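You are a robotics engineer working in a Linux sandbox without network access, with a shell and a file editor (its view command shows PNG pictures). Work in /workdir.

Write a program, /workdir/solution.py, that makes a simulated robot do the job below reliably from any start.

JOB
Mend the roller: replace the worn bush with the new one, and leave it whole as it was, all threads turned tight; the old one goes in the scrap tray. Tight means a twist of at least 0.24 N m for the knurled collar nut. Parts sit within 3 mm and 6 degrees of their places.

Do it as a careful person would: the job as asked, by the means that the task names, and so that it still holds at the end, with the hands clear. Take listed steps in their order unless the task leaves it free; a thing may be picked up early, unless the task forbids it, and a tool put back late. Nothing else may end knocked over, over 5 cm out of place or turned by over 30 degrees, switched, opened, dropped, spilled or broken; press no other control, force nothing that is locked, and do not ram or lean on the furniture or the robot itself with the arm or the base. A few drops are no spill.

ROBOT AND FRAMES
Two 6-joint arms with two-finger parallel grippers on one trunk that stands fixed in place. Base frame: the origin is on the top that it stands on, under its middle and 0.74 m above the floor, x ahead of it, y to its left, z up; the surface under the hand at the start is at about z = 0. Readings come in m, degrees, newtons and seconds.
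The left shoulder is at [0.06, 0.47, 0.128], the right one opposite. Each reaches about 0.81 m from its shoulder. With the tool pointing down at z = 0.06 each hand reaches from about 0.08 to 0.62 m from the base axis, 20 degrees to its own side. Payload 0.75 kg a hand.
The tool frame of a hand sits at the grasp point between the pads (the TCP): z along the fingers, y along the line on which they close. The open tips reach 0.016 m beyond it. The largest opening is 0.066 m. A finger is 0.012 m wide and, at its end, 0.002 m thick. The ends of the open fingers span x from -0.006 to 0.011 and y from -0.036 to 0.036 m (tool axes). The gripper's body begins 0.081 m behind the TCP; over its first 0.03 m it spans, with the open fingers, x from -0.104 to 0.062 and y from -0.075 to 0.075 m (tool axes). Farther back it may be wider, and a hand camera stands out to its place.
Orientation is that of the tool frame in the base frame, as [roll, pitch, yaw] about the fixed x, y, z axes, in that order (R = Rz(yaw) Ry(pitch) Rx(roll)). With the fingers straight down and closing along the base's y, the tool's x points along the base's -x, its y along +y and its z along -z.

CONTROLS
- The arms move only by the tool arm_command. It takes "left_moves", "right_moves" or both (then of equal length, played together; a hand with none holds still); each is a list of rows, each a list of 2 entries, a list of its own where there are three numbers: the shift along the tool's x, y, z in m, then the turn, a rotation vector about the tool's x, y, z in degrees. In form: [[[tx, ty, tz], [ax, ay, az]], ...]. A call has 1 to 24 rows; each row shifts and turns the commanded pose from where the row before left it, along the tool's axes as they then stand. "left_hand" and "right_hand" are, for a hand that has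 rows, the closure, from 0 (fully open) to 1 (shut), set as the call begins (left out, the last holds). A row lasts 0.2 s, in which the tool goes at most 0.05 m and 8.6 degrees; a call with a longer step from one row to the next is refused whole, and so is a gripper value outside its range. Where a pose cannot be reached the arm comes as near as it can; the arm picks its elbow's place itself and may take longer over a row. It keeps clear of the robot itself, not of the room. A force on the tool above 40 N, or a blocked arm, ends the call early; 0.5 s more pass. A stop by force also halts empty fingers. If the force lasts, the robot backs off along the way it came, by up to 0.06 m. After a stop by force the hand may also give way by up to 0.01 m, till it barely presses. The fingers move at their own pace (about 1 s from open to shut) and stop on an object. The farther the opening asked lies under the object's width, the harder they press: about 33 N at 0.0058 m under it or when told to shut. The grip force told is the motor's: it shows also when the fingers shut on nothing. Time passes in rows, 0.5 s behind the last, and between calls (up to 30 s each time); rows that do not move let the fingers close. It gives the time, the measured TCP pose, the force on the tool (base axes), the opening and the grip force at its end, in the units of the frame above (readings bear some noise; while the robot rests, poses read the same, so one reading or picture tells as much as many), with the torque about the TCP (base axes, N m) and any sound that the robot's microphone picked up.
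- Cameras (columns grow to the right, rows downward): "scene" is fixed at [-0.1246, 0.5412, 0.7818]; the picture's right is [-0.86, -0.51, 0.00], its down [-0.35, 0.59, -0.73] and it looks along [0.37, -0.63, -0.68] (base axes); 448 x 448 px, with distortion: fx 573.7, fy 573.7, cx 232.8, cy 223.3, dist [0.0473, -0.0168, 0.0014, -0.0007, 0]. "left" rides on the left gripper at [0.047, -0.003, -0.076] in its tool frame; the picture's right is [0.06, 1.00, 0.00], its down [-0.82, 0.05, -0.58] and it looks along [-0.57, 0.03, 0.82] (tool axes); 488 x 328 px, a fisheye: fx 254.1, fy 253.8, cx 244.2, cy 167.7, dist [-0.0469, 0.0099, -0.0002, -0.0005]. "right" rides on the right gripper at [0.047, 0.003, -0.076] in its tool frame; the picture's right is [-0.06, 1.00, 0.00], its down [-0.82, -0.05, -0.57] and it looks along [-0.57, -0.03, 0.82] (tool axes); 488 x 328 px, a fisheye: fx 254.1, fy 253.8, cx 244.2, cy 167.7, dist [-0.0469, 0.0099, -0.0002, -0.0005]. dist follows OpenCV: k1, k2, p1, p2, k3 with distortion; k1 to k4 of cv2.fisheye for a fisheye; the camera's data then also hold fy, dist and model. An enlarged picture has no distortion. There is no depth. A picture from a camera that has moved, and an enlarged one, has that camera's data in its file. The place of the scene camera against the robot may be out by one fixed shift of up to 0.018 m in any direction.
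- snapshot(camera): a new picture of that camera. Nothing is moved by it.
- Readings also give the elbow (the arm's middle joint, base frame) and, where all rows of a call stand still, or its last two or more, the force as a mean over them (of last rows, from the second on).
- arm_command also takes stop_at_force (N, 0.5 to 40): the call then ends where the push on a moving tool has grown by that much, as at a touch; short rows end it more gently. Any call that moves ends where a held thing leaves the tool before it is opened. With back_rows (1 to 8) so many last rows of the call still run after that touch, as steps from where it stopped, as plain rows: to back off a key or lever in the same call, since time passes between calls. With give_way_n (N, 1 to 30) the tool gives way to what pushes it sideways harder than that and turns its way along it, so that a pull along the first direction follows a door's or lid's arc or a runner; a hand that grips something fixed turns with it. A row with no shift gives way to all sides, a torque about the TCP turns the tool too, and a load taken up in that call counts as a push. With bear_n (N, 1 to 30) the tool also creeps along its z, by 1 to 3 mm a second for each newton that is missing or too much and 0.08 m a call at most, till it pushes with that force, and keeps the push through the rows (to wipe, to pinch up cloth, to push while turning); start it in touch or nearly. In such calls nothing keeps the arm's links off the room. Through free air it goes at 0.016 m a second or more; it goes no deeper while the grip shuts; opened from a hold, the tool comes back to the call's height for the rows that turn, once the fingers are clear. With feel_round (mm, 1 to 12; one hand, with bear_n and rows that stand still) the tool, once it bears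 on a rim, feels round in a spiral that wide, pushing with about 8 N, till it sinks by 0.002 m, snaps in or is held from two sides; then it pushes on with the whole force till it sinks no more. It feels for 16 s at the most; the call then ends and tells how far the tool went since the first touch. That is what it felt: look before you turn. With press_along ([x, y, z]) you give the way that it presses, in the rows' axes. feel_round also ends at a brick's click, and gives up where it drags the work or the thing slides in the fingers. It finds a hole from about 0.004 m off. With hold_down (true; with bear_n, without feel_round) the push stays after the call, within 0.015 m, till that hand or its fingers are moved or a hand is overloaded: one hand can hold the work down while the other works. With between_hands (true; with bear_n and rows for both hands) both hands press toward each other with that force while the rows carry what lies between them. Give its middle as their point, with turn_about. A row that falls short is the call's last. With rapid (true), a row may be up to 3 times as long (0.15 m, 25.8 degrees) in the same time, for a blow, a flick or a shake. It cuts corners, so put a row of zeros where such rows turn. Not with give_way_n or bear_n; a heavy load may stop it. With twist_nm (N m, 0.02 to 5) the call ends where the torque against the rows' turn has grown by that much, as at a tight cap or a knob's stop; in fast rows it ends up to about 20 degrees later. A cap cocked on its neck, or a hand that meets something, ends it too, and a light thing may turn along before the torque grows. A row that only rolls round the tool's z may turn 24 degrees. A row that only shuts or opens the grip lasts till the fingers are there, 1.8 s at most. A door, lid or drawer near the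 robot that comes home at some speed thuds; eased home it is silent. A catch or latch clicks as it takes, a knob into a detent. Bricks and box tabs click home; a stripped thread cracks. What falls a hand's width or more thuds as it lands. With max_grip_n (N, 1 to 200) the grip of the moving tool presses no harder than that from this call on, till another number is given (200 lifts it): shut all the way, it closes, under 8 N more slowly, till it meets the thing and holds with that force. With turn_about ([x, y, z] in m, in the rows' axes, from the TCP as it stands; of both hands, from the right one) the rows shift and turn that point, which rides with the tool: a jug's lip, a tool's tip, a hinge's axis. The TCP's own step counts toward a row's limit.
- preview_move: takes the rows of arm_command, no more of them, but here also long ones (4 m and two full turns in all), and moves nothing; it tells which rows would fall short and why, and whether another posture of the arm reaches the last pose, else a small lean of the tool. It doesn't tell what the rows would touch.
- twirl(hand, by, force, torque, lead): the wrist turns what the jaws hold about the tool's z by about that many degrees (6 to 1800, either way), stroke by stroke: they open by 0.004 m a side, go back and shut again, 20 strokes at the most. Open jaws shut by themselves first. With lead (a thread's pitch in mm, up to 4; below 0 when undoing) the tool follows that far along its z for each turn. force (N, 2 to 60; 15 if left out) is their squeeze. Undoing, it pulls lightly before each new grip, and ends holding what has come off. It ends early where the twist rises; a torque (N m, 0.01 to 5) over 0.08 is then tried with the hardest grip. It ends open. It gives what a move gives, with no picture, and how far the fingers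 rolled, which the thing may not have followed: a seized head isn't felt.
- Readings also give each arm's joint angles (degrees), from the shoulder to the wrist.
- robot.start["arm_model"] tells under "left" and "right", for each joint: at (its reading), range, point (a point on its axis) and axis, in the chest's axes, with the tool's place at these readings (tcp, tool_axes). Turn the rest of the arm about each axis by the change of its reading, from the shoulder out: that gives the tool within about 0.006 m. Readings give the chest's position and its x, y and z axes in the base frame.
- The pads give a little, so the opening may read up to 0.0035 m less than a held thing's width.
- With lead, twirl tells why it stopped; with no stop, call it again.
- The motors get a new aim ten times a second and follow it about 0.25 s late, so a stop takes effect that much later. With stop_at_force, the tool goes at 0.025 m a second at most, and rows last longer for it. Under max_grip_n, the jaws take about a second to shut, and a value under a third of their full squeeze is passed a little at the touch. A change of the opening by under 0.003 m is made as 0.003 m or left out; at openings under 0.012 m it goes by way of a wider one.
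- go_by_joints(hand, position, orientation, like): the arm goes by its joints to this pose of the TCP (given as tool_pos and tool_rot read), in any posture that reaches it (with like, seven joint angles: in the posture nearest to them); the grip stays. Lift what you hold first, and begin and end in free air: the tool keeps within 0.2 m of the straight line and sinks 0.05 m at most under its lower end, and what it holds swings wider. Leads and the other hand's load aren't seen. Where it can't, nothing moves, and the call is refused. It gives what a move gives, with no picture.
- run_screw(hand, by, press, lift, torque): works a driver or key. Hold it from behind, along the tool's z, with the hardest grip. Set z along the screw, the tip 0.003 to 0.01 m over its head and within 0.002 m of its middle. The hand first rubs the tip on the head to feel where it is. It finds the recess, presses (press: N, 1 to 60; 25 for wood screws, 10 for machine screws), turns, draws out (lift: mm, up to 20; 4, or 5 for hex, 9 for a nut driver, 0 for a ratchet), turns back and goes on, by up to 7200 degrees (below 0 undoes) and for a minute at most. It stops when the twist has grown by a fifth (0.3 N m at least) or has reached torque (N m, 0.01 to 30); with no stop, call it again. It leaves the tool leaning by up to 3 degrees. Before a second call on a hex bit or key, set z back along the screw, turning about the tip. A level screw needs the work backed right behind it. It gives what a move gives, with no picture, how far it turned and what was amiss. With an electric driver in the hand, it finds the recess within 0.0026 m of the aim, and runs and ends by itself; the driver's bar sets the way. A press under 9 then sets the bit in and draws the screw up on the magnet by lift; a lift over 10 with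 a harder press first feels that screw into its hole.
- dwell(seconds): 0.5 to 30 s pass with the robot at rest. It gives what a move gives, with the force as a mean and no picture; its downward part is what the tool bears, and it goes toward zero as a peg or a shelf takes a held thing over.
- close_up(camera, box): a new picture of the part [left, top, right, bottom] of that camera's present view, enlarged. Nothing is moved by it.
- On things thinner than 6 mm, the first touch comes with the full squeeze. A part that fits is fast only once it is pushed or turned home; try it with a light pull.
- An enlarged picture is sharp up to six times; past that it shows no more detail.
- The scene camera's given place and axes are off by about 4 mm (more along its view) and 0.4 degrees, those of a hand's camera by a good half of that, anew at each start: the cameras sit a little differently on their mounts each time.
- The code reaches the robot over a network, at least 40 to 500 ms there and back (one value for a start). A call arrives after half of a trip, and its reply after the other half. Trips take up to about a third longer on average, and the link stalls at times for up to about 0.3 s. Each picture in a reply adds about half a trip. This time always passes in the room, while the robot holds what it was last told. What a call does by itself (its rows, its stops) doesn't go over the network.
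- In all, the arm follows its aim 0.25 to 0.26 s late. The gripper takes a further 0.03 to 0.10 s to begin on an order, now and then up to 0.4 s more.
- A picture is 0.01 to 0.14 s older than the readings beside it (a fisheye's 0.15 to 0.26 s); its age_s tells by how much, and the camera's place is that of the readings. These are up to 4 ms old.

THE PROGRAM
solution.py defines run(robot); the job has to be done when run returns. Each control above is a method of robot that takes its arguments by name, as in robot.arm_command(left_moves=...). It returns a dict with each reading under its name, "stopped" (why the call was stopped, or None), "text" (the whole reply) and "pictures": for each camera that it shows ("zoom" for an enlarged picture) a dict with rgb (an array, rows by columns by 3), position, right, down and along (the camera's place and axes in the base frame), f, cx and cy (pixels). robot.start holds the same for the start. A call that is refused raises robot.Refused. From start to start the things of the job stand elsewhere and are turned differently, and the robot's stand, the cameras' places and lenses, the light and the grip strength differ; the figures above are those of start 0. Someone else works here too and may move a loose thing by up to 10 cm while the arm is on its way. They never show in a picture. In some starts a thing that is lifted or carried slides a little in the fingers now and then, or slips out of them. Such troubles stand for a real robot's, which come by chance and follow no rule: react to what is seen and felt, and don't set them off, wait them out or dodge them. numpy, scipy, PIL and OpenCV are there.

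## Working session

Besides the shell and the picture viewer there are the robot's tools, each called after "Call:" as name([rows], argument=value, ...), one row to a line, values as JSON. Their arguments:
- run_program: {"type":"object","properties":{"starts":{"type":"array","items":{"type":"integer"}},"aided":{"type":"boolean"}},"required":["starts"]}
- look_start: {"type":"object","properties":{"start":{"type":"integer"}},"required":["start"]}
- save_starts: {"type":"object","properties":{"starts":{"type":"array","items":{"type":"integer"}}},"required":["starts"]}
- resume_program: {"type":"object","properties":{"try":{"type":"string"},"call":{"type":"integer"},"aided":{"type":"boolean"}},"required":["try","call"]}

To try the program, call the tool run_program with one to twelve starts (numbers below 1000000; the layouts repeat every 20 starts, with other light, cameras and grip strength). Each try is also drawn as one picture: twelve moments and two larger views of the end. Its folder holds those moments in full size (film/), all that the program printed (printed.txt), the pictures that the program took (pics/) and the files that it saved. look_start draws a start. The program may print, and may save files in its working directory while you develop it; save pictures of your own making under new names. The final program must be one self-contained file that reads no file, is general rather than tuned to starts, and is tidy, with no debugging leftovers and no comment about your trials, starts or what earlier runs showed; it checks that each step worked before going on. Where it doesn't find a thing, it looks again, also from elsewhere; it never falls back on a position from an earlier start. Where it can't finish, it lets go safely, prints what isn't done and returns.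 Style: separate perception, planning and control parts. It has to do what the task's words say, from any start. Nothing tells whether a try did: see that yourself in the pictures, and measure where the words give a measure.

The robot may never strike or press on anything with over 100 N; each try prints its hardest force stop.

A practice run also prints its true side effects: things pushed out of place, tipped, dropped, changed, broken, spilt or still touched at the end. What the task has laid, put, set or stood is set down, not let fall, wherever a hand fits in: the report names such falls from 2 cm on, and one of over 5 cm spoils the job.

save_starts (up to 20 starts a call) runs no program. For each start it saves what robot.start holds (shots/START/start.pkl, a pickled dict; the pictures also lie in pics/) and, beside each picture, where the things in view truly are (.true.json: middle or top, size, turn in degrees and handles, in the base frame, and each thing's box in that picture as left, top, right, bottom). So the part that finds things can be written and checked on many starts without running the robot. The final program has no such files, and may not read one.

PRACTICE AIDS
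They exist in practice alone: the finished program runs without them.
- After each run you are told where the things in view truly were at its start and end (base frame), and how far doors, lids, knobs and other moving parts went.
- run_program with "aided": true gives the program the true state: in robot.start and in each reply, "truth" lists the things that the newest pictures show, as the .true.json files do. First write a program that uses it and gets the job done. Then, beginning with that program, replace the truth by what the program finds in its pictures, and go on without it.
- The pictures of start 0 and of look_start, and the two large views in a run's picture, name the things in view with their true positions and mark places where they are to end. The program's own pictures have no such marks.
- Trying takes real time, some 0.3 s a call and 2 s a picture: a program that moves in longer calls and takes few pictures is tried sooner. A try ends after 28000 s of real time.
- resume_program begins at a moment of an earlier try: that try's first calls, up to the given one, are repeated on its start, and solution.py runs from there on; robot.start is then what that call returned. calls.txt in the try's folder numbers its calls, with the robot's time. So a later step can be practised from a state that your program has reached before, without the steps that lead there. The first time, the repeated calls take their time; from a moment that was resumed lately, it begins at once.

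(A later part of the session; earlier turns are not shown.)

View /workdir/dev/a.png

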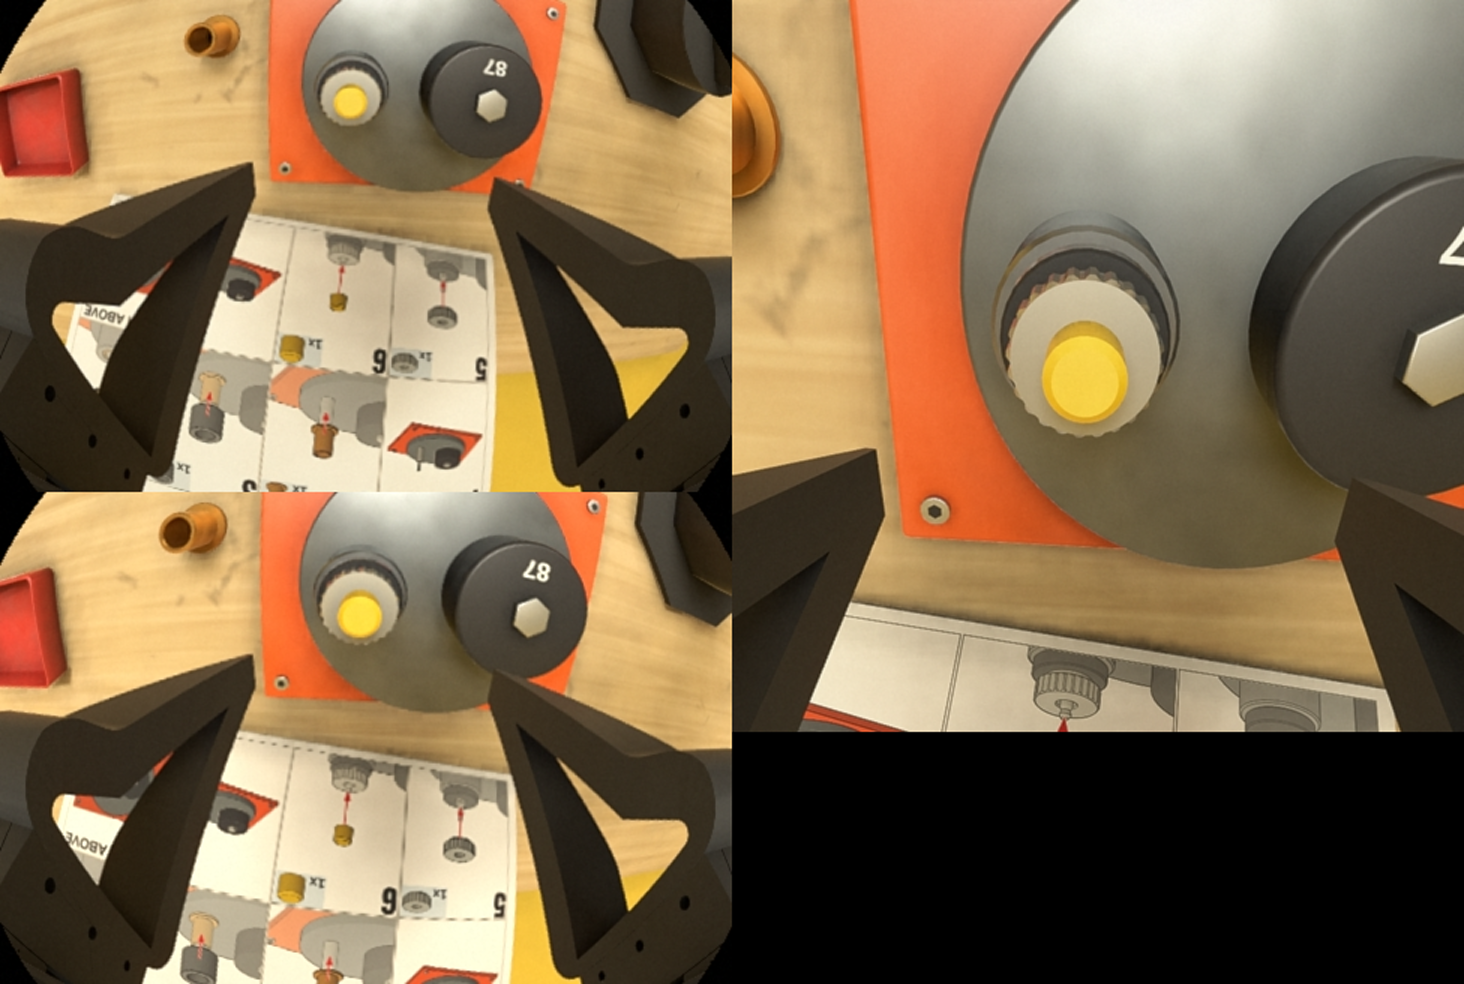

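```bash
cd /workdir; cat > solution.py <<'E'
import numpy as np, time, pickle
from scipy.spatial.transform import Rotation as Rot
def R_of(rpy): return Rot.from_euler('xyz',rpy,degrees=True).as_matrix()
def run(robot):
    st=robot.start
    log=[]
    p=np.array(st['left_tool_pos']); R=R_of(st['left_tool_rot'])
    def go(pt,Rt,**kw):
        nonlocal p,R
        pt=np.array(pt,float)
        rv=Rot.from_matrix(R.T@Rt).as_rotvec()
        n=int(max(1,np.ceil(np.linalg.norm(pt-p)/0.03),np.ceil(np.degrees(np.linalg.norm(rv))/8)))
        rows=[];Rk=R.copy()
        for i in range(n):
            rows.append([(Rk.T@(pt-p)/n).tolist(),np.degrees(rv/n).tolist()])
            Rk=Rk@Rot.from_rotvec(rv/n).as_matrix()
        rows+=[[[0,0,0],[0,0,0]]]*3
        r=robot.arm_command(left_moves=rows,**kw)
        p,R=pt.copy(),Rt.copy()
        t=time.time()
        s=robot.snapshot(camera='left')
        print('cmd',np.round(p,4),'d',np.round((np.array(r['left_tool_pos'])-p)*1000,1),'rot',np.round(Rot.from_matrix(R_of(r['left_tool_rot'])@R.T).as_rotvec(degrees=True),2),r['left_wrist_force'],r['stopped'],round(time.time()-t,2))
        log.append(dict(cmd=(p,R),r=r,pic=s['pictures']['left']))
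        return r
    R0=R_of([180,0,180])
    Z=lambda a:Rot.from_euler('z',a,degrees=True).as_matrix()
    Y=lambda a:Rot.from_euler('y',a,degrees=True).as_matrix()
    X=lambda a:Rot.from_euler('x',a,degrees=True).as_matrix()
    go([0.15,0.2,0.28],R0)
    go([0.19,0.15,0.22],R0)
    go([0.19,0.15,0.16],R0)
    for a in [-40,-80,-120,-160,-80,0,40,80,0]:
        go([0.19,0.15,0.16],Z(a)@R0)
    go([0.19,0.15,0.145],R0)
    go([0.12,0.17,0.16],R0)
    go([0.10,0.17,0.14],Y(-15)@R0)
    go([0.19,0.17,0.20],R0)
    go([0.22,0.17,0.20],Y(20)@R0)
    go([0.17,0.05,0.20],R0)
    go([0.17,0.05,0.15],Z(45)@R0)
    go([0.17,0.05,0.12],Z(90)@R0)
    go([0.17,0.05,0.2],R0)
    go([0.17,0.27,0.2],R0)
    go([0.19,0.15,0.25],R0,left_hand=0.3)
    go([0.19,0.15,0.25],R0,left_hand=0.5)
    go([0.19,0.15,0.25],R0,left_hand=0.75)
    go([0.19,0.15,0.25],R0,left_hand=1)
    r=robot.close_up(camera='scene',box=[80,220,250,390])
    pickle.dump(log,open('log.pkl','wb'))
E
```

```text
(no output)
```

Call:
run_program(starts=[19])

```text
start 19: the program ran to its end; ended at 74 s after 53 calls; force stops 0; side effects: none; picture: runs/005_start19/film.png
truly, at the start (base frame, m): new bush middle [0.153, 0.033, 0.022], turned -174.0 degrees; steel sleeve middle [0.19, 0.15, 0.058], turned -90.0 degrees; thrust collar middle [0.19, 0.15, 0.084], turned -90.0 degrees; knurled collar nut middle [0.19, 0.15, 0.097], turned -90.0 degrees; grease nipple cap middle [0.19, 0.15, 0.113], turned -90.0 degrees; scrap tray top [0.21, -0.2, 0.004], turned -93.0 degrees; roller leaflet middle [0.429, 0.09, 0.133], turned -98.0 degrees; scrap tray middle [0.21, -0.2, 0.018], turned -93.0 degrees
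truly, at the end (base frame, m): new bush middle [0.153, 0.033, 0.022], turned -174.0 degrees; steel sleeve middle [0.19, 0.15, 0.058], turned -90.0 degrees; thrust collar middle [0.19, 0.15, 0.084], turned -90.0 degrees; knurled collar nut middle [0.19, 0.15, 0.097], turned -90.0 degrees; grease nipple cap middle [0.19, 0.15, 0.113], turned -90.0 degrees; scrap tray top [0.21, -0.2, 0.004], turned -93.0 degrees; roller leaflet middle [0.429, 0.09, 0.133], turned -98.0 degrees; scrap tray middle [0.21, -0.2, 0.018], turned -93.0 degrees
cmd [0.15 0.2  0.28] d [-2.4  1.8 -3. ] rot [ 0.4 -0.3  0.1] [-0.1, 2.6, -1.4] None 0.95
cmd [0.19 0.15 0.22] d [-3.5  3.5 -0.5] rot [ 0.5 -0.3  0.2] [-1.9, 3.1, -2.4] None 1.21
cmd [0.19 0.15 0.16] d [-1.4 -0.1  2.7] rot [-0.4 -0.6  0.2] [-0.8, 0.2, 0.9] None 0.95
cmd [0.19 0.15 0.16] d [-0.3  0.3  0.6] rot [ 0.08 -0.85  0.4 ] [0.4, 0.7, 0.0] None 0.95
cmd [0.19 0.15 0.16] d [-0.6  0.8  0.5] rot [ 0.22 -0.67  0.1 ] [-1.3, 0.8, 1.1] None 0.94
cmd [0.19 0.15 0.16] d [0.1 0.  0.2] rot [-0.   -0.81  0.2 ] [0.3, 0.4, 1.2] None 1.28
cmd [0.19 0.15 0.16] d [ 0.2  0.7 -0.4] rot [ 0.27 -0.75  0.1 ] [0.2, -0.6, 0.8] None 0.97
cmd [0.19 0.15 0.16] d [-0.8  1.1 -0.3] rot [ 0.38 -0.44 -0.4 ] [-1.1, 2.2, -1.1] None 1.15
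cmd [0.19 0.15 0.16] d [ 0.1  0.3 -0.2] rot [ 0.3 -0.7 -0.3] [-1.0, 2.4, -0.3] None 0.91
cmd [0.19 0.15 0.16] d [ 0.1  0.2 -0.1] rot [ 0.3  -0.67 -0.2 ] [0.3, 1.2, -0.5] None 1.26
cmd [0.19 0.15 0.16] d [ 0.1  0.1 -0.1] rot [ 0.29 -0.66 -0.3 ] [0.2, 1.0, 0.8] None 1.32
cmd [0.19 0.15 0.16] d [ 0.1  0.1 -0.3] rot [ 0.3 -0.6  0.1] [-0.6, 0.1, -0.5] None 1.07
cmd [0.19  0.15  0.145] d [0.2 0.1 4.4] rot [-0.3 -0.9 -0. ] [0.2, -0.6, 2.2] None 0.76
cmd [0.12 0.17 0.16] d [ 1.4 -2.9 -5.1] rot [ 0.9 -0.5 -0.1] [1.4, -5.1, 0.4] None 0.86
cmd [0.1  0.17 0.14] d [ 1.6 -1.  -1.6] rot [ 0.58 -0.7   0.16] [0.1, -2.3, 1.7] None 1.12
cmd [0.19 0.17 0.2 ] d [-0.6  2.1  0.7] rot [ 0.3 -0.7 -0.1] [-1.1, 4.2, -2.1] None 0.86
cmd [0.22 0.17 0.2 ] d [-0.9  1.7  0.2] rot [ 0.47 -0.8   0.03] [-3.3, 2.7, -2.0] None 1.0
cmd [0.17 0.05 0.2 ] d [-0.3  0.8 -2.1] rot [ 0.6 -0.5  0. ] [-1.0, 5.4, -1.9] None 0.92
cmd [0.17 0.05 0.15] d [-0.3 -1.1  3.4] rot [-0.   -0.71 -0.1 ] [0.3, -1.0, 1.7] None 1.26
cmd [0.17 0.05 0.12] d [ 0.  -1.   2.9] rot [-0.1 -0.7 -0.5] [0.2, -1.0, 2.2] None 0.89
cmd [0.17 0.05 0.2 ] d [ -0.1  -0.1 -15. ] rot [ 2.3 -0.2  0.1] [0.1, 1.6, -2.6] None 1.12
cmd [0.17 0.27 0.2 ] d [ 1.6 -1.9 -0.4] rot [ 0.6 -0.4 -0.1] [1.6, -3.9, 1.4] None 0.85
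cmd [0.19 0.15 0.25] d [-1.6  2.5 -0.7] rot [ 0.3 -0.6 -0.1] [-1.2, 4.1, -3.7] None 1.04
cmd [0.19 0.15 0.25] d [-1.6  2.4 -0.1] rot [ 0.3 -0.6 -0.1] [-0.8, 3.9, -2.3] None 0.81
cmd [0.19 0.15 0.25] d [-1.5  2.   0.2] rot [ 0.3 -0.6 -0.1] [-0.9, 3.3, -2.1] None 0.82
cmd [0.19 0.15 0.25] d [-1.3  1.6  0.4] rot [ 0.2 -0.6 -0.1] [-1.0, 2.9, -2.5] None 1.06
```

```bash
cd /workdir; d=$(ls -d runs/* | tail -1); echo $d; cat $d/printed.txt; cat > dev/sheet.py <<'E'
import sys,cv2,numpy as np,os
def sheet(ims,cols,out,scale=1.0,labels=None):
    h=max(i.shape[0] for i in ims);w=max(i.shape[1] for i in ims)
    rows=(len(ims)+cols-1)//cols
    m=np.zeros((rows*h,cols*w,3),np.uint8)
    for k,i in enumerate(ims):
        i=i.copy()
        if labels: cv2.putText(i,str(labels[k]),(4,16),0,0.55,(255,0,255),2)
        m[k//cols*h:k//cols*h+i.shape[0],k%cols*w:k%cols*w+i.shape[1]]=i
    if scale!=1: m=cv2.resize(m,None,fx=scale,fy=scale,interpolation=cv2.INTER_AREA if scale<1 else cv2.INTER_CUBIC)
    cv2.imwrite(out,m)
if __name__=='__main__':
    cols=int(sys.argv[1]);scale=float(sys.argv[2]);fs=sys.argv[3:]
    sheet([cv2.imread(f) for f in fs],cols,'/workdir/dev/a.png',scale,[os.path.basename(f)[:-4] for f in fs])
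E
python3 dev/sheet.py 5 0.7 $d/pics/0[0-9][0-9]_left.png
```

```text
runs/005_start19
cmd [0.15 0.2  0.28] d [-2.4  1.8 -3. ] rot [ 0.4 -0.3  0.1] [-0.1, 2.6, -1.4] None 0.95
cmd [0.19 0.15 0.22] d [-3.5  3.5 -0.5] rot [ 0.5 -0.3  0.2] [-1.9, 3.1, -2.4] None 1.21
cmd [0.19 0.15 0.16] d [-1.4 -0.1  2.7] rot [-0.4 -0.6  0.2] [-0.8, 0.2, 0.9] None 0.95
cmd [0.19 0.15 0.16] d [-0.3  0.3  0.6] rot [ 0.08 -0.85  0.4 ] [0.4, 0.7, 0.0] None 0.95
cmd [0.19 0.15 0.16] d [-0.6  0.8  0.5] rot [ 0.22 -0.67  0.1 ] [-1.3, 0.8, 1.1] None 0.94
cmd [0.19 0.15 0.16] d [0.1 0.  0.2] rot [-0.   -0.81  0.2 ] [0.3, 0.4, 1.2] None 1.28
cmd [0.19 0.15 0.16] d [ 0.2  0.7 -0.4] rot [ 0.27 -0.75  0.1 ] [0.2, -0.6, 0.8] None 0.97
cmd [0.19 0.15 0.16] d [-0.8  1.1 -0.3] rot [ 0.38 -0.44 -0.4 ] [-1.1, 2.2, -1.1] None 1.15
cmd [0.19 0.15 0.16] d [ 0.1  0.3 -0.2] rot [ 0.3 -0.7 -0.3] [-1.0, 2.4, -0.3] None 0.91
cmd [0.19 0.15 0.16] d [ 0.1  0.2 -0.1] rot [ 0.3  -0.67 -0.2 ] [0.3, 1.2, -0.5] None 1.26
cmd [0.19 0.15 0.16] d [ 0.1  0.1 -0.1] rot [ 0.29 -0.66 -0.3 ] [0.2, 1.0, 0.8] None 1.32
cmd [0.19 0.15 0.16] d [ 0.1  0.1 -0.3] rot [ 0.3 -0.6  0.1] [-0.6, 0.1, -0.5] None 1.07
cmd [0.19  0.15  0.145] d [0.2 0.1 4.4] rot [-0.3 -0.9 -0. ] [0.2, -0.6, 2.2] None 0.76
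cmd [0.12 0.17 0.16] d [ 1.4 -2.9 -5.1] rot [ 0.9 -0.5 -0.1] [1.4, -5.1, 0.4] None 0.86
cmd [0.1  0.17 0.14] d [ 1.6 -1.  -1.6] rot [ 0.58 -0.7   0.16] [0.1, -2.3, 1.7] None 1.12
cmd [0.19 0.17 0.2 ] d [-0.6  2.1  0.7] rot [ 0.3 -0.7 -0.1] [-1.1, 4.2, -2.1] None 0.86
cmd [0.22 0.17 0.2 ] d [-0.9  1.7  0.2] rot [ 0.47 -0.8   0.03] [-3.3, 2.7, -2.0] None 1.0
cmd [0.17 0.05 0.2 ] d [-0.3  0.8 -2.1] rot [ 0.6 -0.5  0. ] [-1.0, 5.4, -1.9] None 0.92
cmd [0.17 0.05 0.15] d [-0.3 -1.1  3.4] rot [-0.   -0.71 -0.1 ] [0.3, -1.0, 1.7] None 1.26
cmd [0.17 0.05 0.12] d [ 0.  -1.   2.9] rot [-0.1 -0.7 -0.5] [0.2, -1.0, 2.2] None 0.89
cmd [0.17 0.05 0.2 ] d [ -0.1  -0.1 -15. ] rot [ 2.3 -0.2  0.1] [0.1, 1.6, -2.6] None 1.12
cmd [0.17 0.27 0.2 ] d [ 1.6 -1.9 -0.4] rot [ 0.6 -0.4 -0.1] [1.6, -3.9, 1.4] None 0.85
cmd [0.19 0.15 0.25] d [-1.6  2.5 -0.7] rot [ 0.3 -0.6 -0.1] [-1.2, 4.1, -3.7] None 1.04
cmd [0.19 0.15 0.25] d [-1.6  2.4 -0.1] rot [ 0.3 -0.6 -0.1] [-0.8, 3.9, -2.3] None 0.81
cmd [0.19 0.15 0.25] d [-1.5  2.   0.2] rot [ 0.3 -0.6 -0.1] [-0.9, 3.3, -2.1] None 0.82
cmd [0.19 0.15 0.25] d [-1.3  1.6  0.4] rot [ 0.2 -0.6 -0.1] [-1.0, 2.9, -2.5] None 1.06
```

View /workdir/dev/a.png

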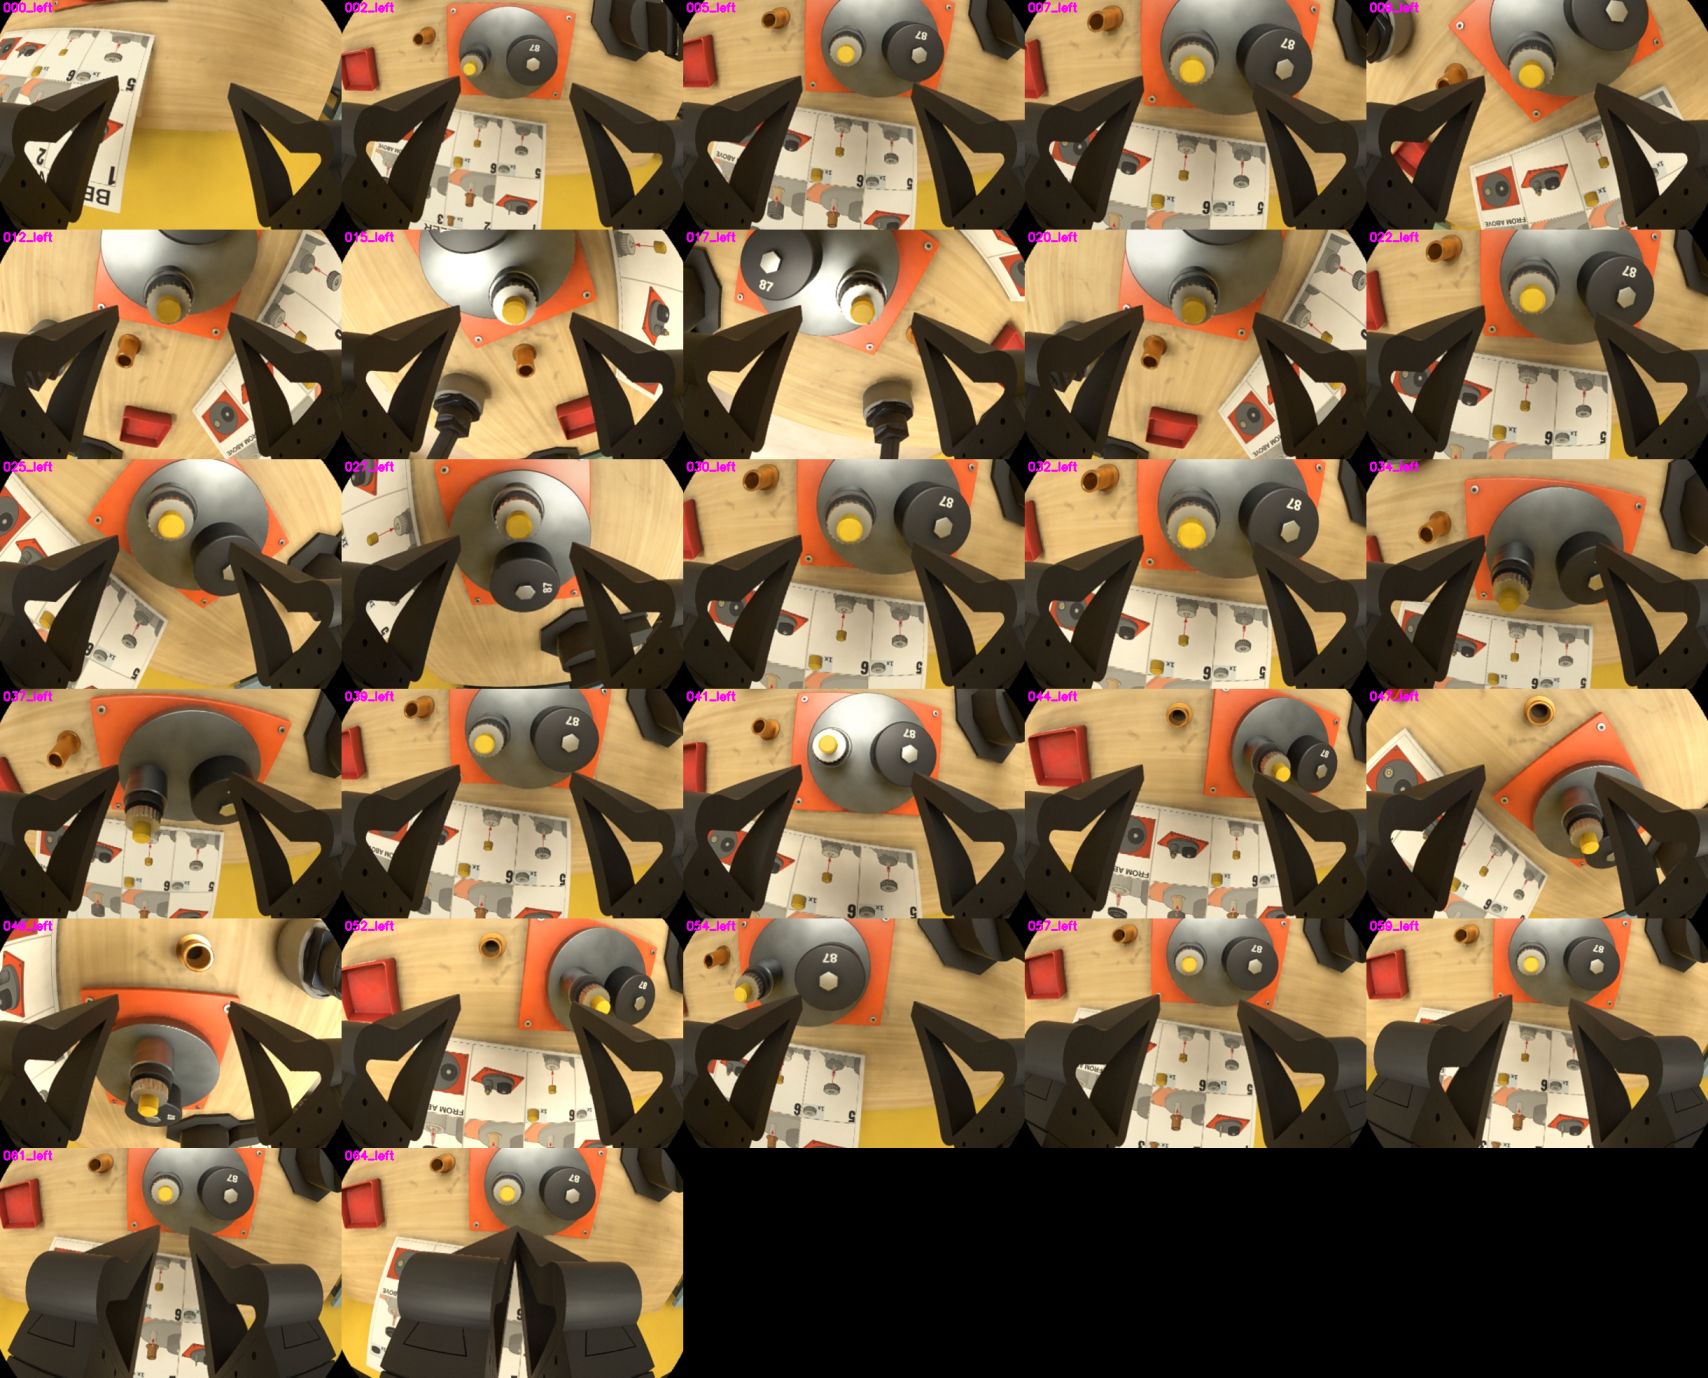

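```bash
cd /workdir; d=runs/005_start19; ls $d/pics | grep zoom; cat $d/pics/*zoom.json; python3 -c "
import cv2,glob
im=cv2.imread(glob.glob('$d/pics/*zoom.png')[0]);cv2.imwrite('dev/a.png',cv2.resize(im,None,fx=2,fy=2,interpolation=cv2.INTER_CUBIC))
im=cv2.imread('$d/pics/049_left.png');cv2.imwrite('dev/b.png',cv2.resize(im,None,fx=3,fy=3,interpolation=cv2.INTER_CUBIC))"
```

```text
065_zoom.json
065_zoom.png
{"position": [-0.1164, 0.188, 1.0375], "right": [-0.4397, -0.8982, 0.0], "down": [-0.824, 0.4034, -0.3979], "along": [0.3574, -0.175, -0.9174], "f": 1080.7, "cx": 402.4, "cy": 9.3, "age_s": 0.05}
```

View /workdir/dev/a.png

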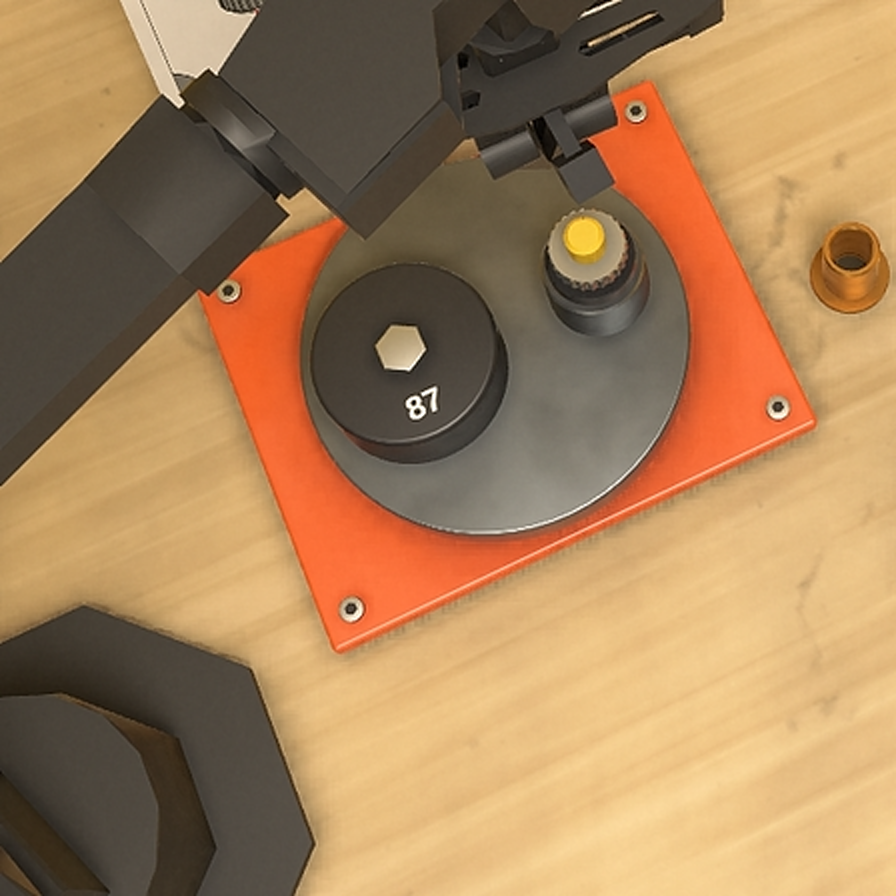

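View /workdir/dev/b.png

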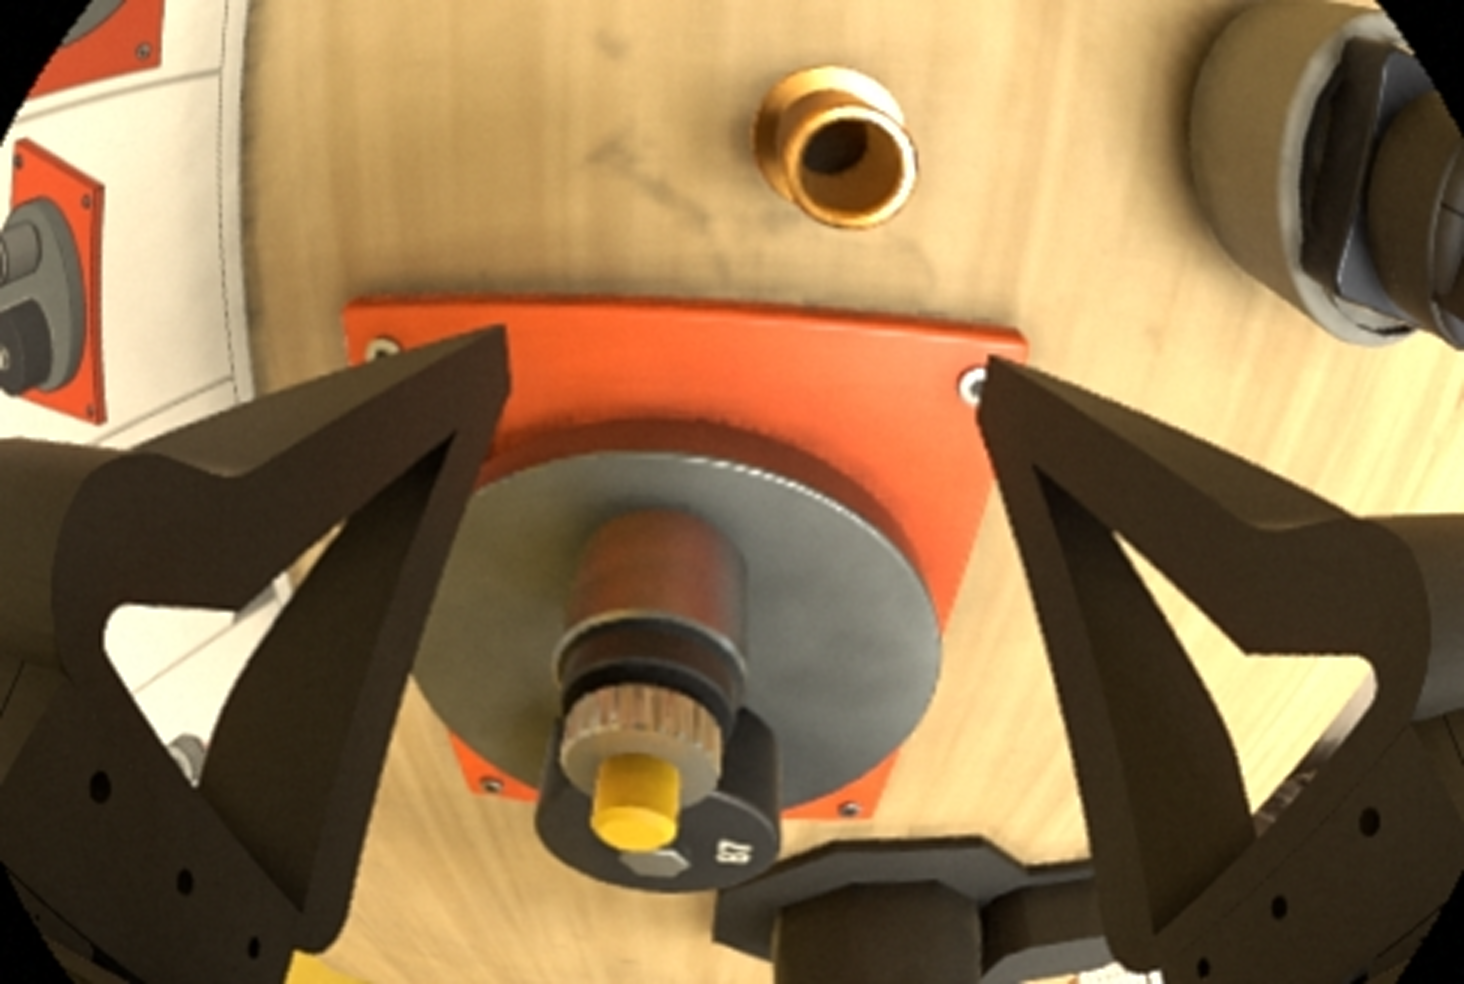

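```bash
cd /workdir; cat > dev/ba0.py <<'E'
import numpy as np, cv2, json, glob
p=json.load(open('runs/005_start19/pics/065_zoom.json'))
R=np.array([p['right'],p['down'],p['along']]).T
def up(u,v,z):
    d=R@np.array([(u/2-0.25-p['cx'])/p['f'],(v/2-0.25-p['cy'])/p['f'],1]);o=np.array(p['position'])
    return o+d*(z-o[2])/d[2]
c=up(584,234,0.121);print(c)
for n,(u,v,z) in dict(c1=(653,80,.012),c2=(817,420,.012),c3=(337,648,.012),c4=(199,292,.012),s1=(636,111,.014),s2=(778,407,.014),s3=(351,609,.014),s4=(229,291,.014),hexb=(401,347,.08),bush=(850,243,.044)).items(): print(n,np.round(up(u,v,z)-c*[1,1,0],4))
def circ(pts,z):
    P=np.array([up(u,v,z)[:2]-c[:2] for u,v in pts]);A=np.c_[2*P,np.ones(len(P))];s=np.linalg.lstsq(A,(P**2).sum(1),rcond=None)[0];return s[:2],np.sqrt(s[2]+s[0]**2+s[1]**2)
print(circ([(690,345),(500,533),(301,345),(640,467),(360,485),(650,220)],.034))
print(circ([(311,360),(410,263),(503,350),(405,443)],.074))
E
python3 dev/ba0.py
```

```text
[0.19054156 0.1468879  0.121     ]
c1 [ 0.0963 -0.0697  0.012 ]
c2 [-0.0978 -0.0676  0.012 ]
c3 [-0.0956  0.1771  0.012 ]
c4 [0.0923 0.1766 0.012 ]
s1 [ 0.0839 -0.0547  0.014 ]
s2 [-0.0843 -0.0533  0.014 ]
s3 [-0.0826  0.1647  0.014 ]
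s4 [0.0855 0.163  0.014 ]
hexb [0.0012 0.0942 0.08  ]
bush [-0.0344 -0.1162  0.044 ]
(array([0.00023279, 0.05406805]), np.float64(0.09237144038028217))
(array([-0.00010328,  0.0928081 ]), np.float64(0.04278474569365653))
```

```bash
cd /workdir; cat > dev/geo.py <<'E'
import numpy as np, cv2
from scipy.spatial.transform import Rotation as Rot

def pose(R=None,p=None):
    T=np.eye(4)
    if R is not None: T[:3,:3]=R
    if p is not None: T[:3,3]=p
    return T
def inv(T): return pose(T[:3,:3].T,-T[:3,:3].T@T[:3,3])
def apply(T,P): return np.asarray(P)@T[:3,:3].T+T[:3,3]
def rotv(v): return cv2.Rodrigues(np.asarray(v,float))[0]
def vecr(R): return Rot.from_matrix(R).as_rotvec()
def R_of(rpy): return Rot.from_euler('xyz',rpy,degrees=True).as_matrix()
def orth(R):
    u,_,vt=np.linalg.svd(R);return u@vt
class View:
    def __init__(s,pic):
        s.rgb=np.asarray(pic['rgb']); s.h,s.w=s.rgb.shape[:2]
        s.fx=pic['f'];s.fy=pic.get('fy',s.fx);s.cx=pic['cx'];s.cy=pic['cy']
        s.dist=np.asarray(pic.get('dist',np.zeros(5)),float);s.fish=pic.get('model')=='fisheye'
        s.T=pose(orth(np.array([pic['right'],pic['down'],pic['along']]).T),pic['position'])
        s.img=s.rgb.astype(np.float32)
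    def project(s,C):
        C=np.asarray(C,float);x,y,z=C[...,0],C[...,1],C[...,2];k=s.dist
        if s.fish:
            r=np.maximum(np.hypot(x,y),1e-9);t=np.arctan2(r,z);t2=t*t
            g=t*(1+t2*(k[0]+t2*(k[1]+t2*(k[2]+t2*k[3]))))/r
            a,b=x*g,y*g
        else:
            z=np.maximum(z,1e-3);a,b=x/z,y/z;r2=np.minimum(a*a+b*b,1.5);g=1+r2*(k[0]+r2*(k[1]+r2*k[4]))
            a,b=a*g+2*k[2]*a*b+k[3]*(r2+2*a*a),b*g+k[2]*(r2+2*b*b)+2*k[3]*a*b
        return np.stack([a*s.fx+s.cx,b*s.fy+s.cy],-1)
    def rays(s,uv):
        uv=np.asarray(uv,float);a=(uv[...,0]-s.cx)/s.fx;b=(uv[...,1]-s.cy)/s.fy;k=s.dist
        if s.fish:
            d=np.maximum(np.hypot(a,b),1e-9);t=d.copy()
            for _ in range(8):
                t2=t*t;t=d/(1+t2*(k[0]+t2*(k[1]+t2*(k[2]+t2*k[3]))))
            return np.stack([a/d*np.sin(t),b/d*np.sin(t),np.cos(t)],-1)
        x,y=a.copy(),b.copy()
        for _ in range(6):
            r2=x*x+y*y;g=1+r2*(k[0]+r2*(k[1]+r2*k[4]))
            x,y=(a-2*k[2]*x*y-k[3]*(r2+2*x*x))/g,(b-k[2]*(r2+2*y*y)-2*k[3]*x*y)/g
        D=np.stack([x,y,np.ones_like(x)],-1);return D/np.linalg.norm(D,axis=-1,keepdims=True)
def tool_of(r,h='left'): return pose(R_of(r[h+'_tool_rot']),r[h+'_tool_pos'])
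E
cat > dev/t1.py <<'E'
import sys;sys.path.insert(0,'dev')
from geo import *
import pickle
np.set_printoptions(suppress=True,precision=4,linewidth=200)
log=pickle.load(open('runs/005_start19/log.pkl','rb'))
for l in log[:6]+log[-4:]:
    v=View(l['pic']);X=inv(tool_of(l['r']))@v.T
    print(X[:3,3],X[:3,:3].T.ravel(),l['r']['left_opening'])
for i in range(20):
    s=pickle.load(open(f'shots/{i}/start.pkl','rb'))
    for h in ['left','right']:
        v=View(s['pictures'][h]);X=inv(tool_of(s,h))@v.T
        print(i,h,X[:3,3],X[:3,:3].T.ravel(),v.fx,v.cx,v.cy,v.rgb.shape)
E
python3 dev/t1.py
```

```text
[ 0.0464 -0.0033 -0.0753] [ 0.0593  0.9982 -0.0004 -0.8168  0.0483 -0.5748 -0.5738  0.0344  0.8183] 0.0661
[ 0.0462 -0.003  -0.0753] [ 0.0591  0.9983  0.0003 -0.8172  0.0485 -0.5743 -0.5733  0.0337  0.8186] 0.0661
[ 0.0466 -0.0032 -0.075 ] [ 0.0588  0.9983 -0.0004 -0.8171  0.0479 -0.5745 -0.5735  0.0341  0.8185] 0.0661
[ 0.0466 -0.0027 -0.0749] [ 0.0596  0.9982  0.0008 -0.8173  0.0493 -0.5741 -0.5731  0.0335  0.8188] 0.0661
[ 0.0467 -0.0023 -0.0749] [ 0.0584  0.9983  0.001  -0.8167  0.0483 -0.5751 -0.5741  0.0327  0.8181] 0.0661
[ 0.0469 -0.0025 -0.075 ] [ 0.06    0.9982  0.0003 -0.8164  0.0493 -0.5754 -0.5743  0.0343  0.8179] 0.0661
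[ 0.0466 -0.0032 -0.0751] [ 0.0594  0.9982 -0.0002 -0.8171  0.0485 -0.5744 -0.5734  0.0343  0.8185] 0.0461
[ 0.0465 -0.0032 -0.0752] [ 0.0591  0.9983  0.     -0.8171  0.0484 -0.5745 -0.5735  0.0339  0.8185] 0.0329
[ 0.0466 -0.0031 -0.0752] [ 0.0589  0.9983  0.001  -0.8169  0.0488 -0.5747 -0.5737  0.033   0.8184] 0.0169
[ 0.0468 -0.003  -0.0751] [ 0.0586  0.9983  0.0004 -0.8166  0.0482 -0.5752 -0.5742  0.0334  0.818 ] 0.0
0 left [ 0.0465 -0.0029 -0.0748] [ 0.0591  0.9983  0.0008 -0.8157  0.0488 -0.5764 -0.5755  0.0334  0.8171] 254.1 244.2 167.7 (328, 488, 3)
0 right [ 0.0472  0.0027 -0.0764] [-0.0612  0.9981  0.0001 -0.8161 -0.05   -0.5758 -0.5747 -0.0353  0.8176] 254.1 244.2 167.7 (328, 488, 3)
1 left [ 0.0476 -0.0029 -0.0747] [ 0.0603  0.9982  0.0002 -0.8167  0.0495 -0.5749 -0.5738  0.0345  0.8182] 254.1 244.2 167.7 (328, 488, 3)
1 right [ 0.0464  0.0028 -0.0763] [-0.0598  0.9982 -0.0002 -0.8172 -0.0491 -0.5743 -0.5733 -0.0341  0.8186] 254.1 244.2 167.7 (328, 488, 3)
2 left [ 0.0466 -0.0031 -0.0747] [ 0.0581  0.9983  0.0035 -0.8171  0.0496 -0.5744 -0.5736  0.0305  0.8186] 254.1 244.2 167.7 (328, 488, 3)
2 right [ 0.0474  0.0024 -0.0766] [-0.0608  0.9981  0.0036 -0.817  -0.0477 -0.5747 -0.5735 -0.0378  0.8184] 254.1 244.2 167.7 (328, 488, 3)
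3 left [ 0.0466 -0.0029 -0.0746] [ 0.0593  0.9982  0.0007 -0.8168  0.0489 -0.5748 -0.5739  0.0335  0.8183] 254.1 244.2 167.7 (328, 488, 3)
3 right [ 0.0473  0.0024 -0.0767] [-0.059   0.9983 -0.     -0.8166 -0.0483 -0.5752 -0.5742 -0.0339  0.818 ] 254.1 244.2 167.7 (328, 488, 3)
4 left [ 0.0472 -0.0033 -0.075 ] [ 0.0599  0.9982 -0.0008 -0.8161  0.0485 -0.5758 -0.5748  0.0352  0.8176] 254.1 244.2 167.7 (328, 488, 3)
4 right [ 0.0474  0.003  -0.0762] [-0.06    0.9982 -0.0003 -0.8163 -0.0492 -0.5755 -0.5745 -0.0343  0.8178] 254.1 244.2 167.7 (328, 488, 3)
5 left [ 0.0467 -0.0033 -0.075 ] [ 0.0596  0.9982  0.0001 -0.8167  0.0488 -0.5751 -0.574   0.0342  0.8181] 254.1 244.2 167.7 (328, 488, 3)
5 right [ 0.0475  0.0031 -0.0761] [-0.0608  0.9982 -0.0004 -0.8168 -0.05   -0.5747 -0.5737 -0.0346  0.8183] 254.1 244.2 167.7 (328, 488, 3)
6 left [ 0.0473 -0.0034 -0.0748] [ 0.0601  0.9982  0.0006 -0.8165  0.0495 -0.5753 -0.5743  0.0341  0.818 ] 254.1 244.2 167.7 (328, 488, 3)
6 right [ 0.0472  0.0029 -0.0763] [-0.0594  0.9982  0.0005 -0.8165 -0.0483 -0.5754 -0.5743 -0.0346  0.8179] 254.1 244.2 167.7 (328, 488, 3)
7 left [ 0.0472 -0.0027 -0.0747] [ 0.0581  0.9983 -0.0009 -0.8162  0.047  -0.5759 -0.5749  0.0342  0.8175] 254.1 244.2 167.7 (328, 488, 3)
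7 right [ 0.0466  0.003  -0.0762] [-0.0617  0.9981  0.0007 -0.8163 -0.0501 -0.5754 -0.5743 -0.036   0.8179] 254.1 244.2 167.7 (328, 488, 3)
8 left [ 0.0466 -0.0026 -0.0749] [ 0.0588  0.9983  0.001  -0.8173  0.0487 -0.5742 -0.5732  0.033   0.8187] 254.1 244.2 167.7 (328, 488, 3)
8 right [ 0.0465  0.0024 -0.0757] [-0.0589  0.9983  0.0007 -0.8168 -0.0478 -0.575  -0.574  -0.0344  0.8182] 254.1 244.2 167.7 (328, 488, 3)
9 left [ 0.0463 -0.0032 -0.0748] [ 0.0605  0.9982 -0.0015 -0.8172  0.0486 -0.5743 -0.5732  0.036   0.8187] 254.1 244.2 167.7 (328, 488, 3)
9 right [ 0.047   0.002  -0.0765] [-0.0604  0.9982 -0.0023 -0.8167 -0.0508 -0.5748 -0.5739 -0.0328  0.8183] 254.1 244.2 167.7 (328, 488, 3)
10 left [ 0.0475 -0.0031 -0.0748] [ 0.0595  0.9982  0.0001 -0.817   0.0488 -0.5746 -0.5736  0.0341  0.8184] 254.1 244.2 167.7 (328, 488, 3)
10 right [ 0.047   0.0034 -0.0766] [-0.06    0.9982 -0.0007 -0.8179 -0.0495 -0.5733 -0.5723 -0.0338  0.8194] 254.1 244.2 167.7 (328, 488, 3)
11 left [ 0.0477 -0.0024 -0.0751] [ 0.0606  0.9982  0.0001 -0.8156  0.0496 -0.5765 -0.5755  0.0348  0.8171] 254.1 244.2 167.7 (328, 488, 3)
11 right [ 0.0465  0.0031 -0.0762] [-0.0589  0.9983  0.0007 -0.8158 -0.0477 -0.5763 -0.5753 -0.0345  0.8172] 254.1 244.2 167.7 (328, 488, 3)
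12 left [ 0.0472 -0.0026 -0.0747] [ 0.0596  0.9982 -0.0004 -0.8161  0.0485 -0.5758 -0.5748  0.0346  0.8176] 254.1 244.2 167.7 (328, 488, 3)
12 right [ 0.0467  0.0025 -0.0766] [-0.0593  0.9982  0.0006 -0.8161 -0.0481 -0.576  -0.5749 -0.0347  0.8175] 254.1 244.2 167.7 (328, 488, 3)
13 left [ 0.0472 -0.0032 -0.0748] [ 0.0589  0.9983 -0.0024 -0.8164  0.0468 -0.5757 -0.5745  0.0359  0.8177] 254.1 244.2 167.7 (328, 488, 3)
13 right [ 0.0471  0.0031 -0.0764] [-0.0602  0.9982 -0.0014 -0.8163 -0.0501 -0.5754 -0.5745 -0.0335  0.8179] 254.1 244.2 167.7 (328, 488, 3)
14 left [ 0.047  -0.0031 -0.0751] [ 0.0603  0.9982 -0.0007 -0.8163  0.049  -0.5755 -0.5744  0.0353  0.8178] 254.1 244.2 167.7 (328, 488, 3)
14 right [ 0.0472  0.0031 -0.0764] [-0.0601  0.9982 -0.0005 -0.816  -0.0494 -0.5759 -0.5749 -0.0342  0.8175] 254.1 244.2 167.7 (328, 488, 3)
15 left [ 0.0467 -0.0026 -0.0749] [ 0.0582  0.9983 -0.0002 -0.8156  0.0474 -0.5766 -0.5756  0.0337  0.817 ] 254.1 244.2 167.7 (328, 488, 3)
15 right [ 0.0469  0.0024 -0.0764] [-0.0619  0.9981 -0.0012 -0.8156 -0.0513 -0.5763 -0.5752 -0.0347  0.8173] 254.1 244.2 167.7 (328, 488, 3)
16 left [ 0.0464 -0.0027 -0.0748] [ 0.0605  0.9982 -0.0016 -0.8154  0.0485 -0.5768 -0.5757  0.0362  0.8169] 254.1 244.2 167.7 (328, 488, 3)
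16 right [ 0.0472  0.0025 -0.0762] [-0.059   0.9983 -0.001  -0.8159 -0.0488 -0.5762 -0.5752 -0.0332  0.8173] 254.1 244.2 167.7 (328, 488, 3)
17 left [ 0.0466 -0.0032 -0.0749] [ 0.0595  0.9982  0.0002 -0.8169  0.0488 -0.5747 -0.5737  0.034   0.8183] 254.1 244.2 167.7 (328, 488, 3)
17 right [ 0.0475  0.0029 -0.0765] [-0.061   0.9981 -0.0001 -0.8165 -0.05   -0.5752 -0.5742 -0.035   0.818 ] 254.1 244.2 167.7 (328, 488, 3)
18 left [ 0.0467 -0.0027 -0.0748] [ 0.0612  0.9981  0.0002 -0.8171  0.0502 -0.5743 -0.5733  0.035   0.8186] 254.1 244.2 167.7 (328, 488, 3)
18 right [ 0.0472  0.0027 -0.0768] [-0.0593  0.9982  0.0008 -0.8173 -0.0481 -0.5742 -0.5731 -0.0347  0.8187] 254.1 244.2 167.7 (328, 488, 3)
19 left [ 0.0466 -0.0031 -0.0749] [ 0.0587  0.9983  0.0008 -0.8173  0.0485 -0.5741 -0.5731  0.033   0.8188] 254.1 244.2 167.7 (328, 488, 3)
19 right [ 0.0473  0.0026 -0.0766] [-0.0599  0.9982  0.0015 -0.8176 -0.0482 -0.5738 -0.5727 -0.0356  0.819 ] 254.1 244.2 167.7 (328, 488, 3)
```

```bash
cd /workdir; cat > dev/t2.py <<'E'
import sys;sys.path.insert(0,'dev')
from geo import *
from sheet import sheet
import pickle
log=pickle.load(open('runs/005_start19/log.pkl','rb'))
MOUNT=pose(orth(np.array([[0.0598,0.9982,0],[-0.8165,0.0489,-0.5752],[-0.5742,0.0344,0.818]]).T),[0.047,-0.003,-0.075])
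FING=np.array([[0.009,-0.001,0.018],[-0.008,-0.001,0.018],[0.009,0.004,0.018],[-0.008,0.004,0.018],
 [0.019,-0.001,-0.035],[0.019,0.045,-0.035],[0.02,0.06,-0.06],[-0.02,-0.001,-0.08],[0.02,-0.001,-0.08],[-0.02,0.06,-0.08]])
ims=[]
for k in [21,22,23,24,25,3]:
    l=log[k];v=View(l['pic']);o=l['r']['left_opening'];im=cv2.resize(v.rgb[:,:,::-1],None,fx=1.5,fy=1.5)
    im=np.clip(im.astype(float)*1.6,0,255).astype(np.uint8)
    for s in(1,-1):
        P=(FING+[0,o/2,0])*[1,s,1]
        t=np.linspace(0,1,8)[:,None,None,None]
        D=(P[:,None]*t+P[None]*(1-t)).reshape(-1,3)
        uv=v.project(apply(inv(MOUNT),D))*1.5
        cv2.polylines(im,[cv2.convexHull(uv.astype(np.int32))],True,(0,255,0),1)
        for q in v.project(apply(inv(MOUNT),(np.array([[.006,0,.016],[-.006,0,.016],[0,0,0]])+[0,o/2,0])*[1,s,1])): cv2.circle(im,tuple((q*1.5+.25).astype(int)),2,(255,0,255),-1)
    ims.append(im)
sheet(ims,2,'dev/a.png')
E
python3 dev/t2.py
```

```text
(no output)
```

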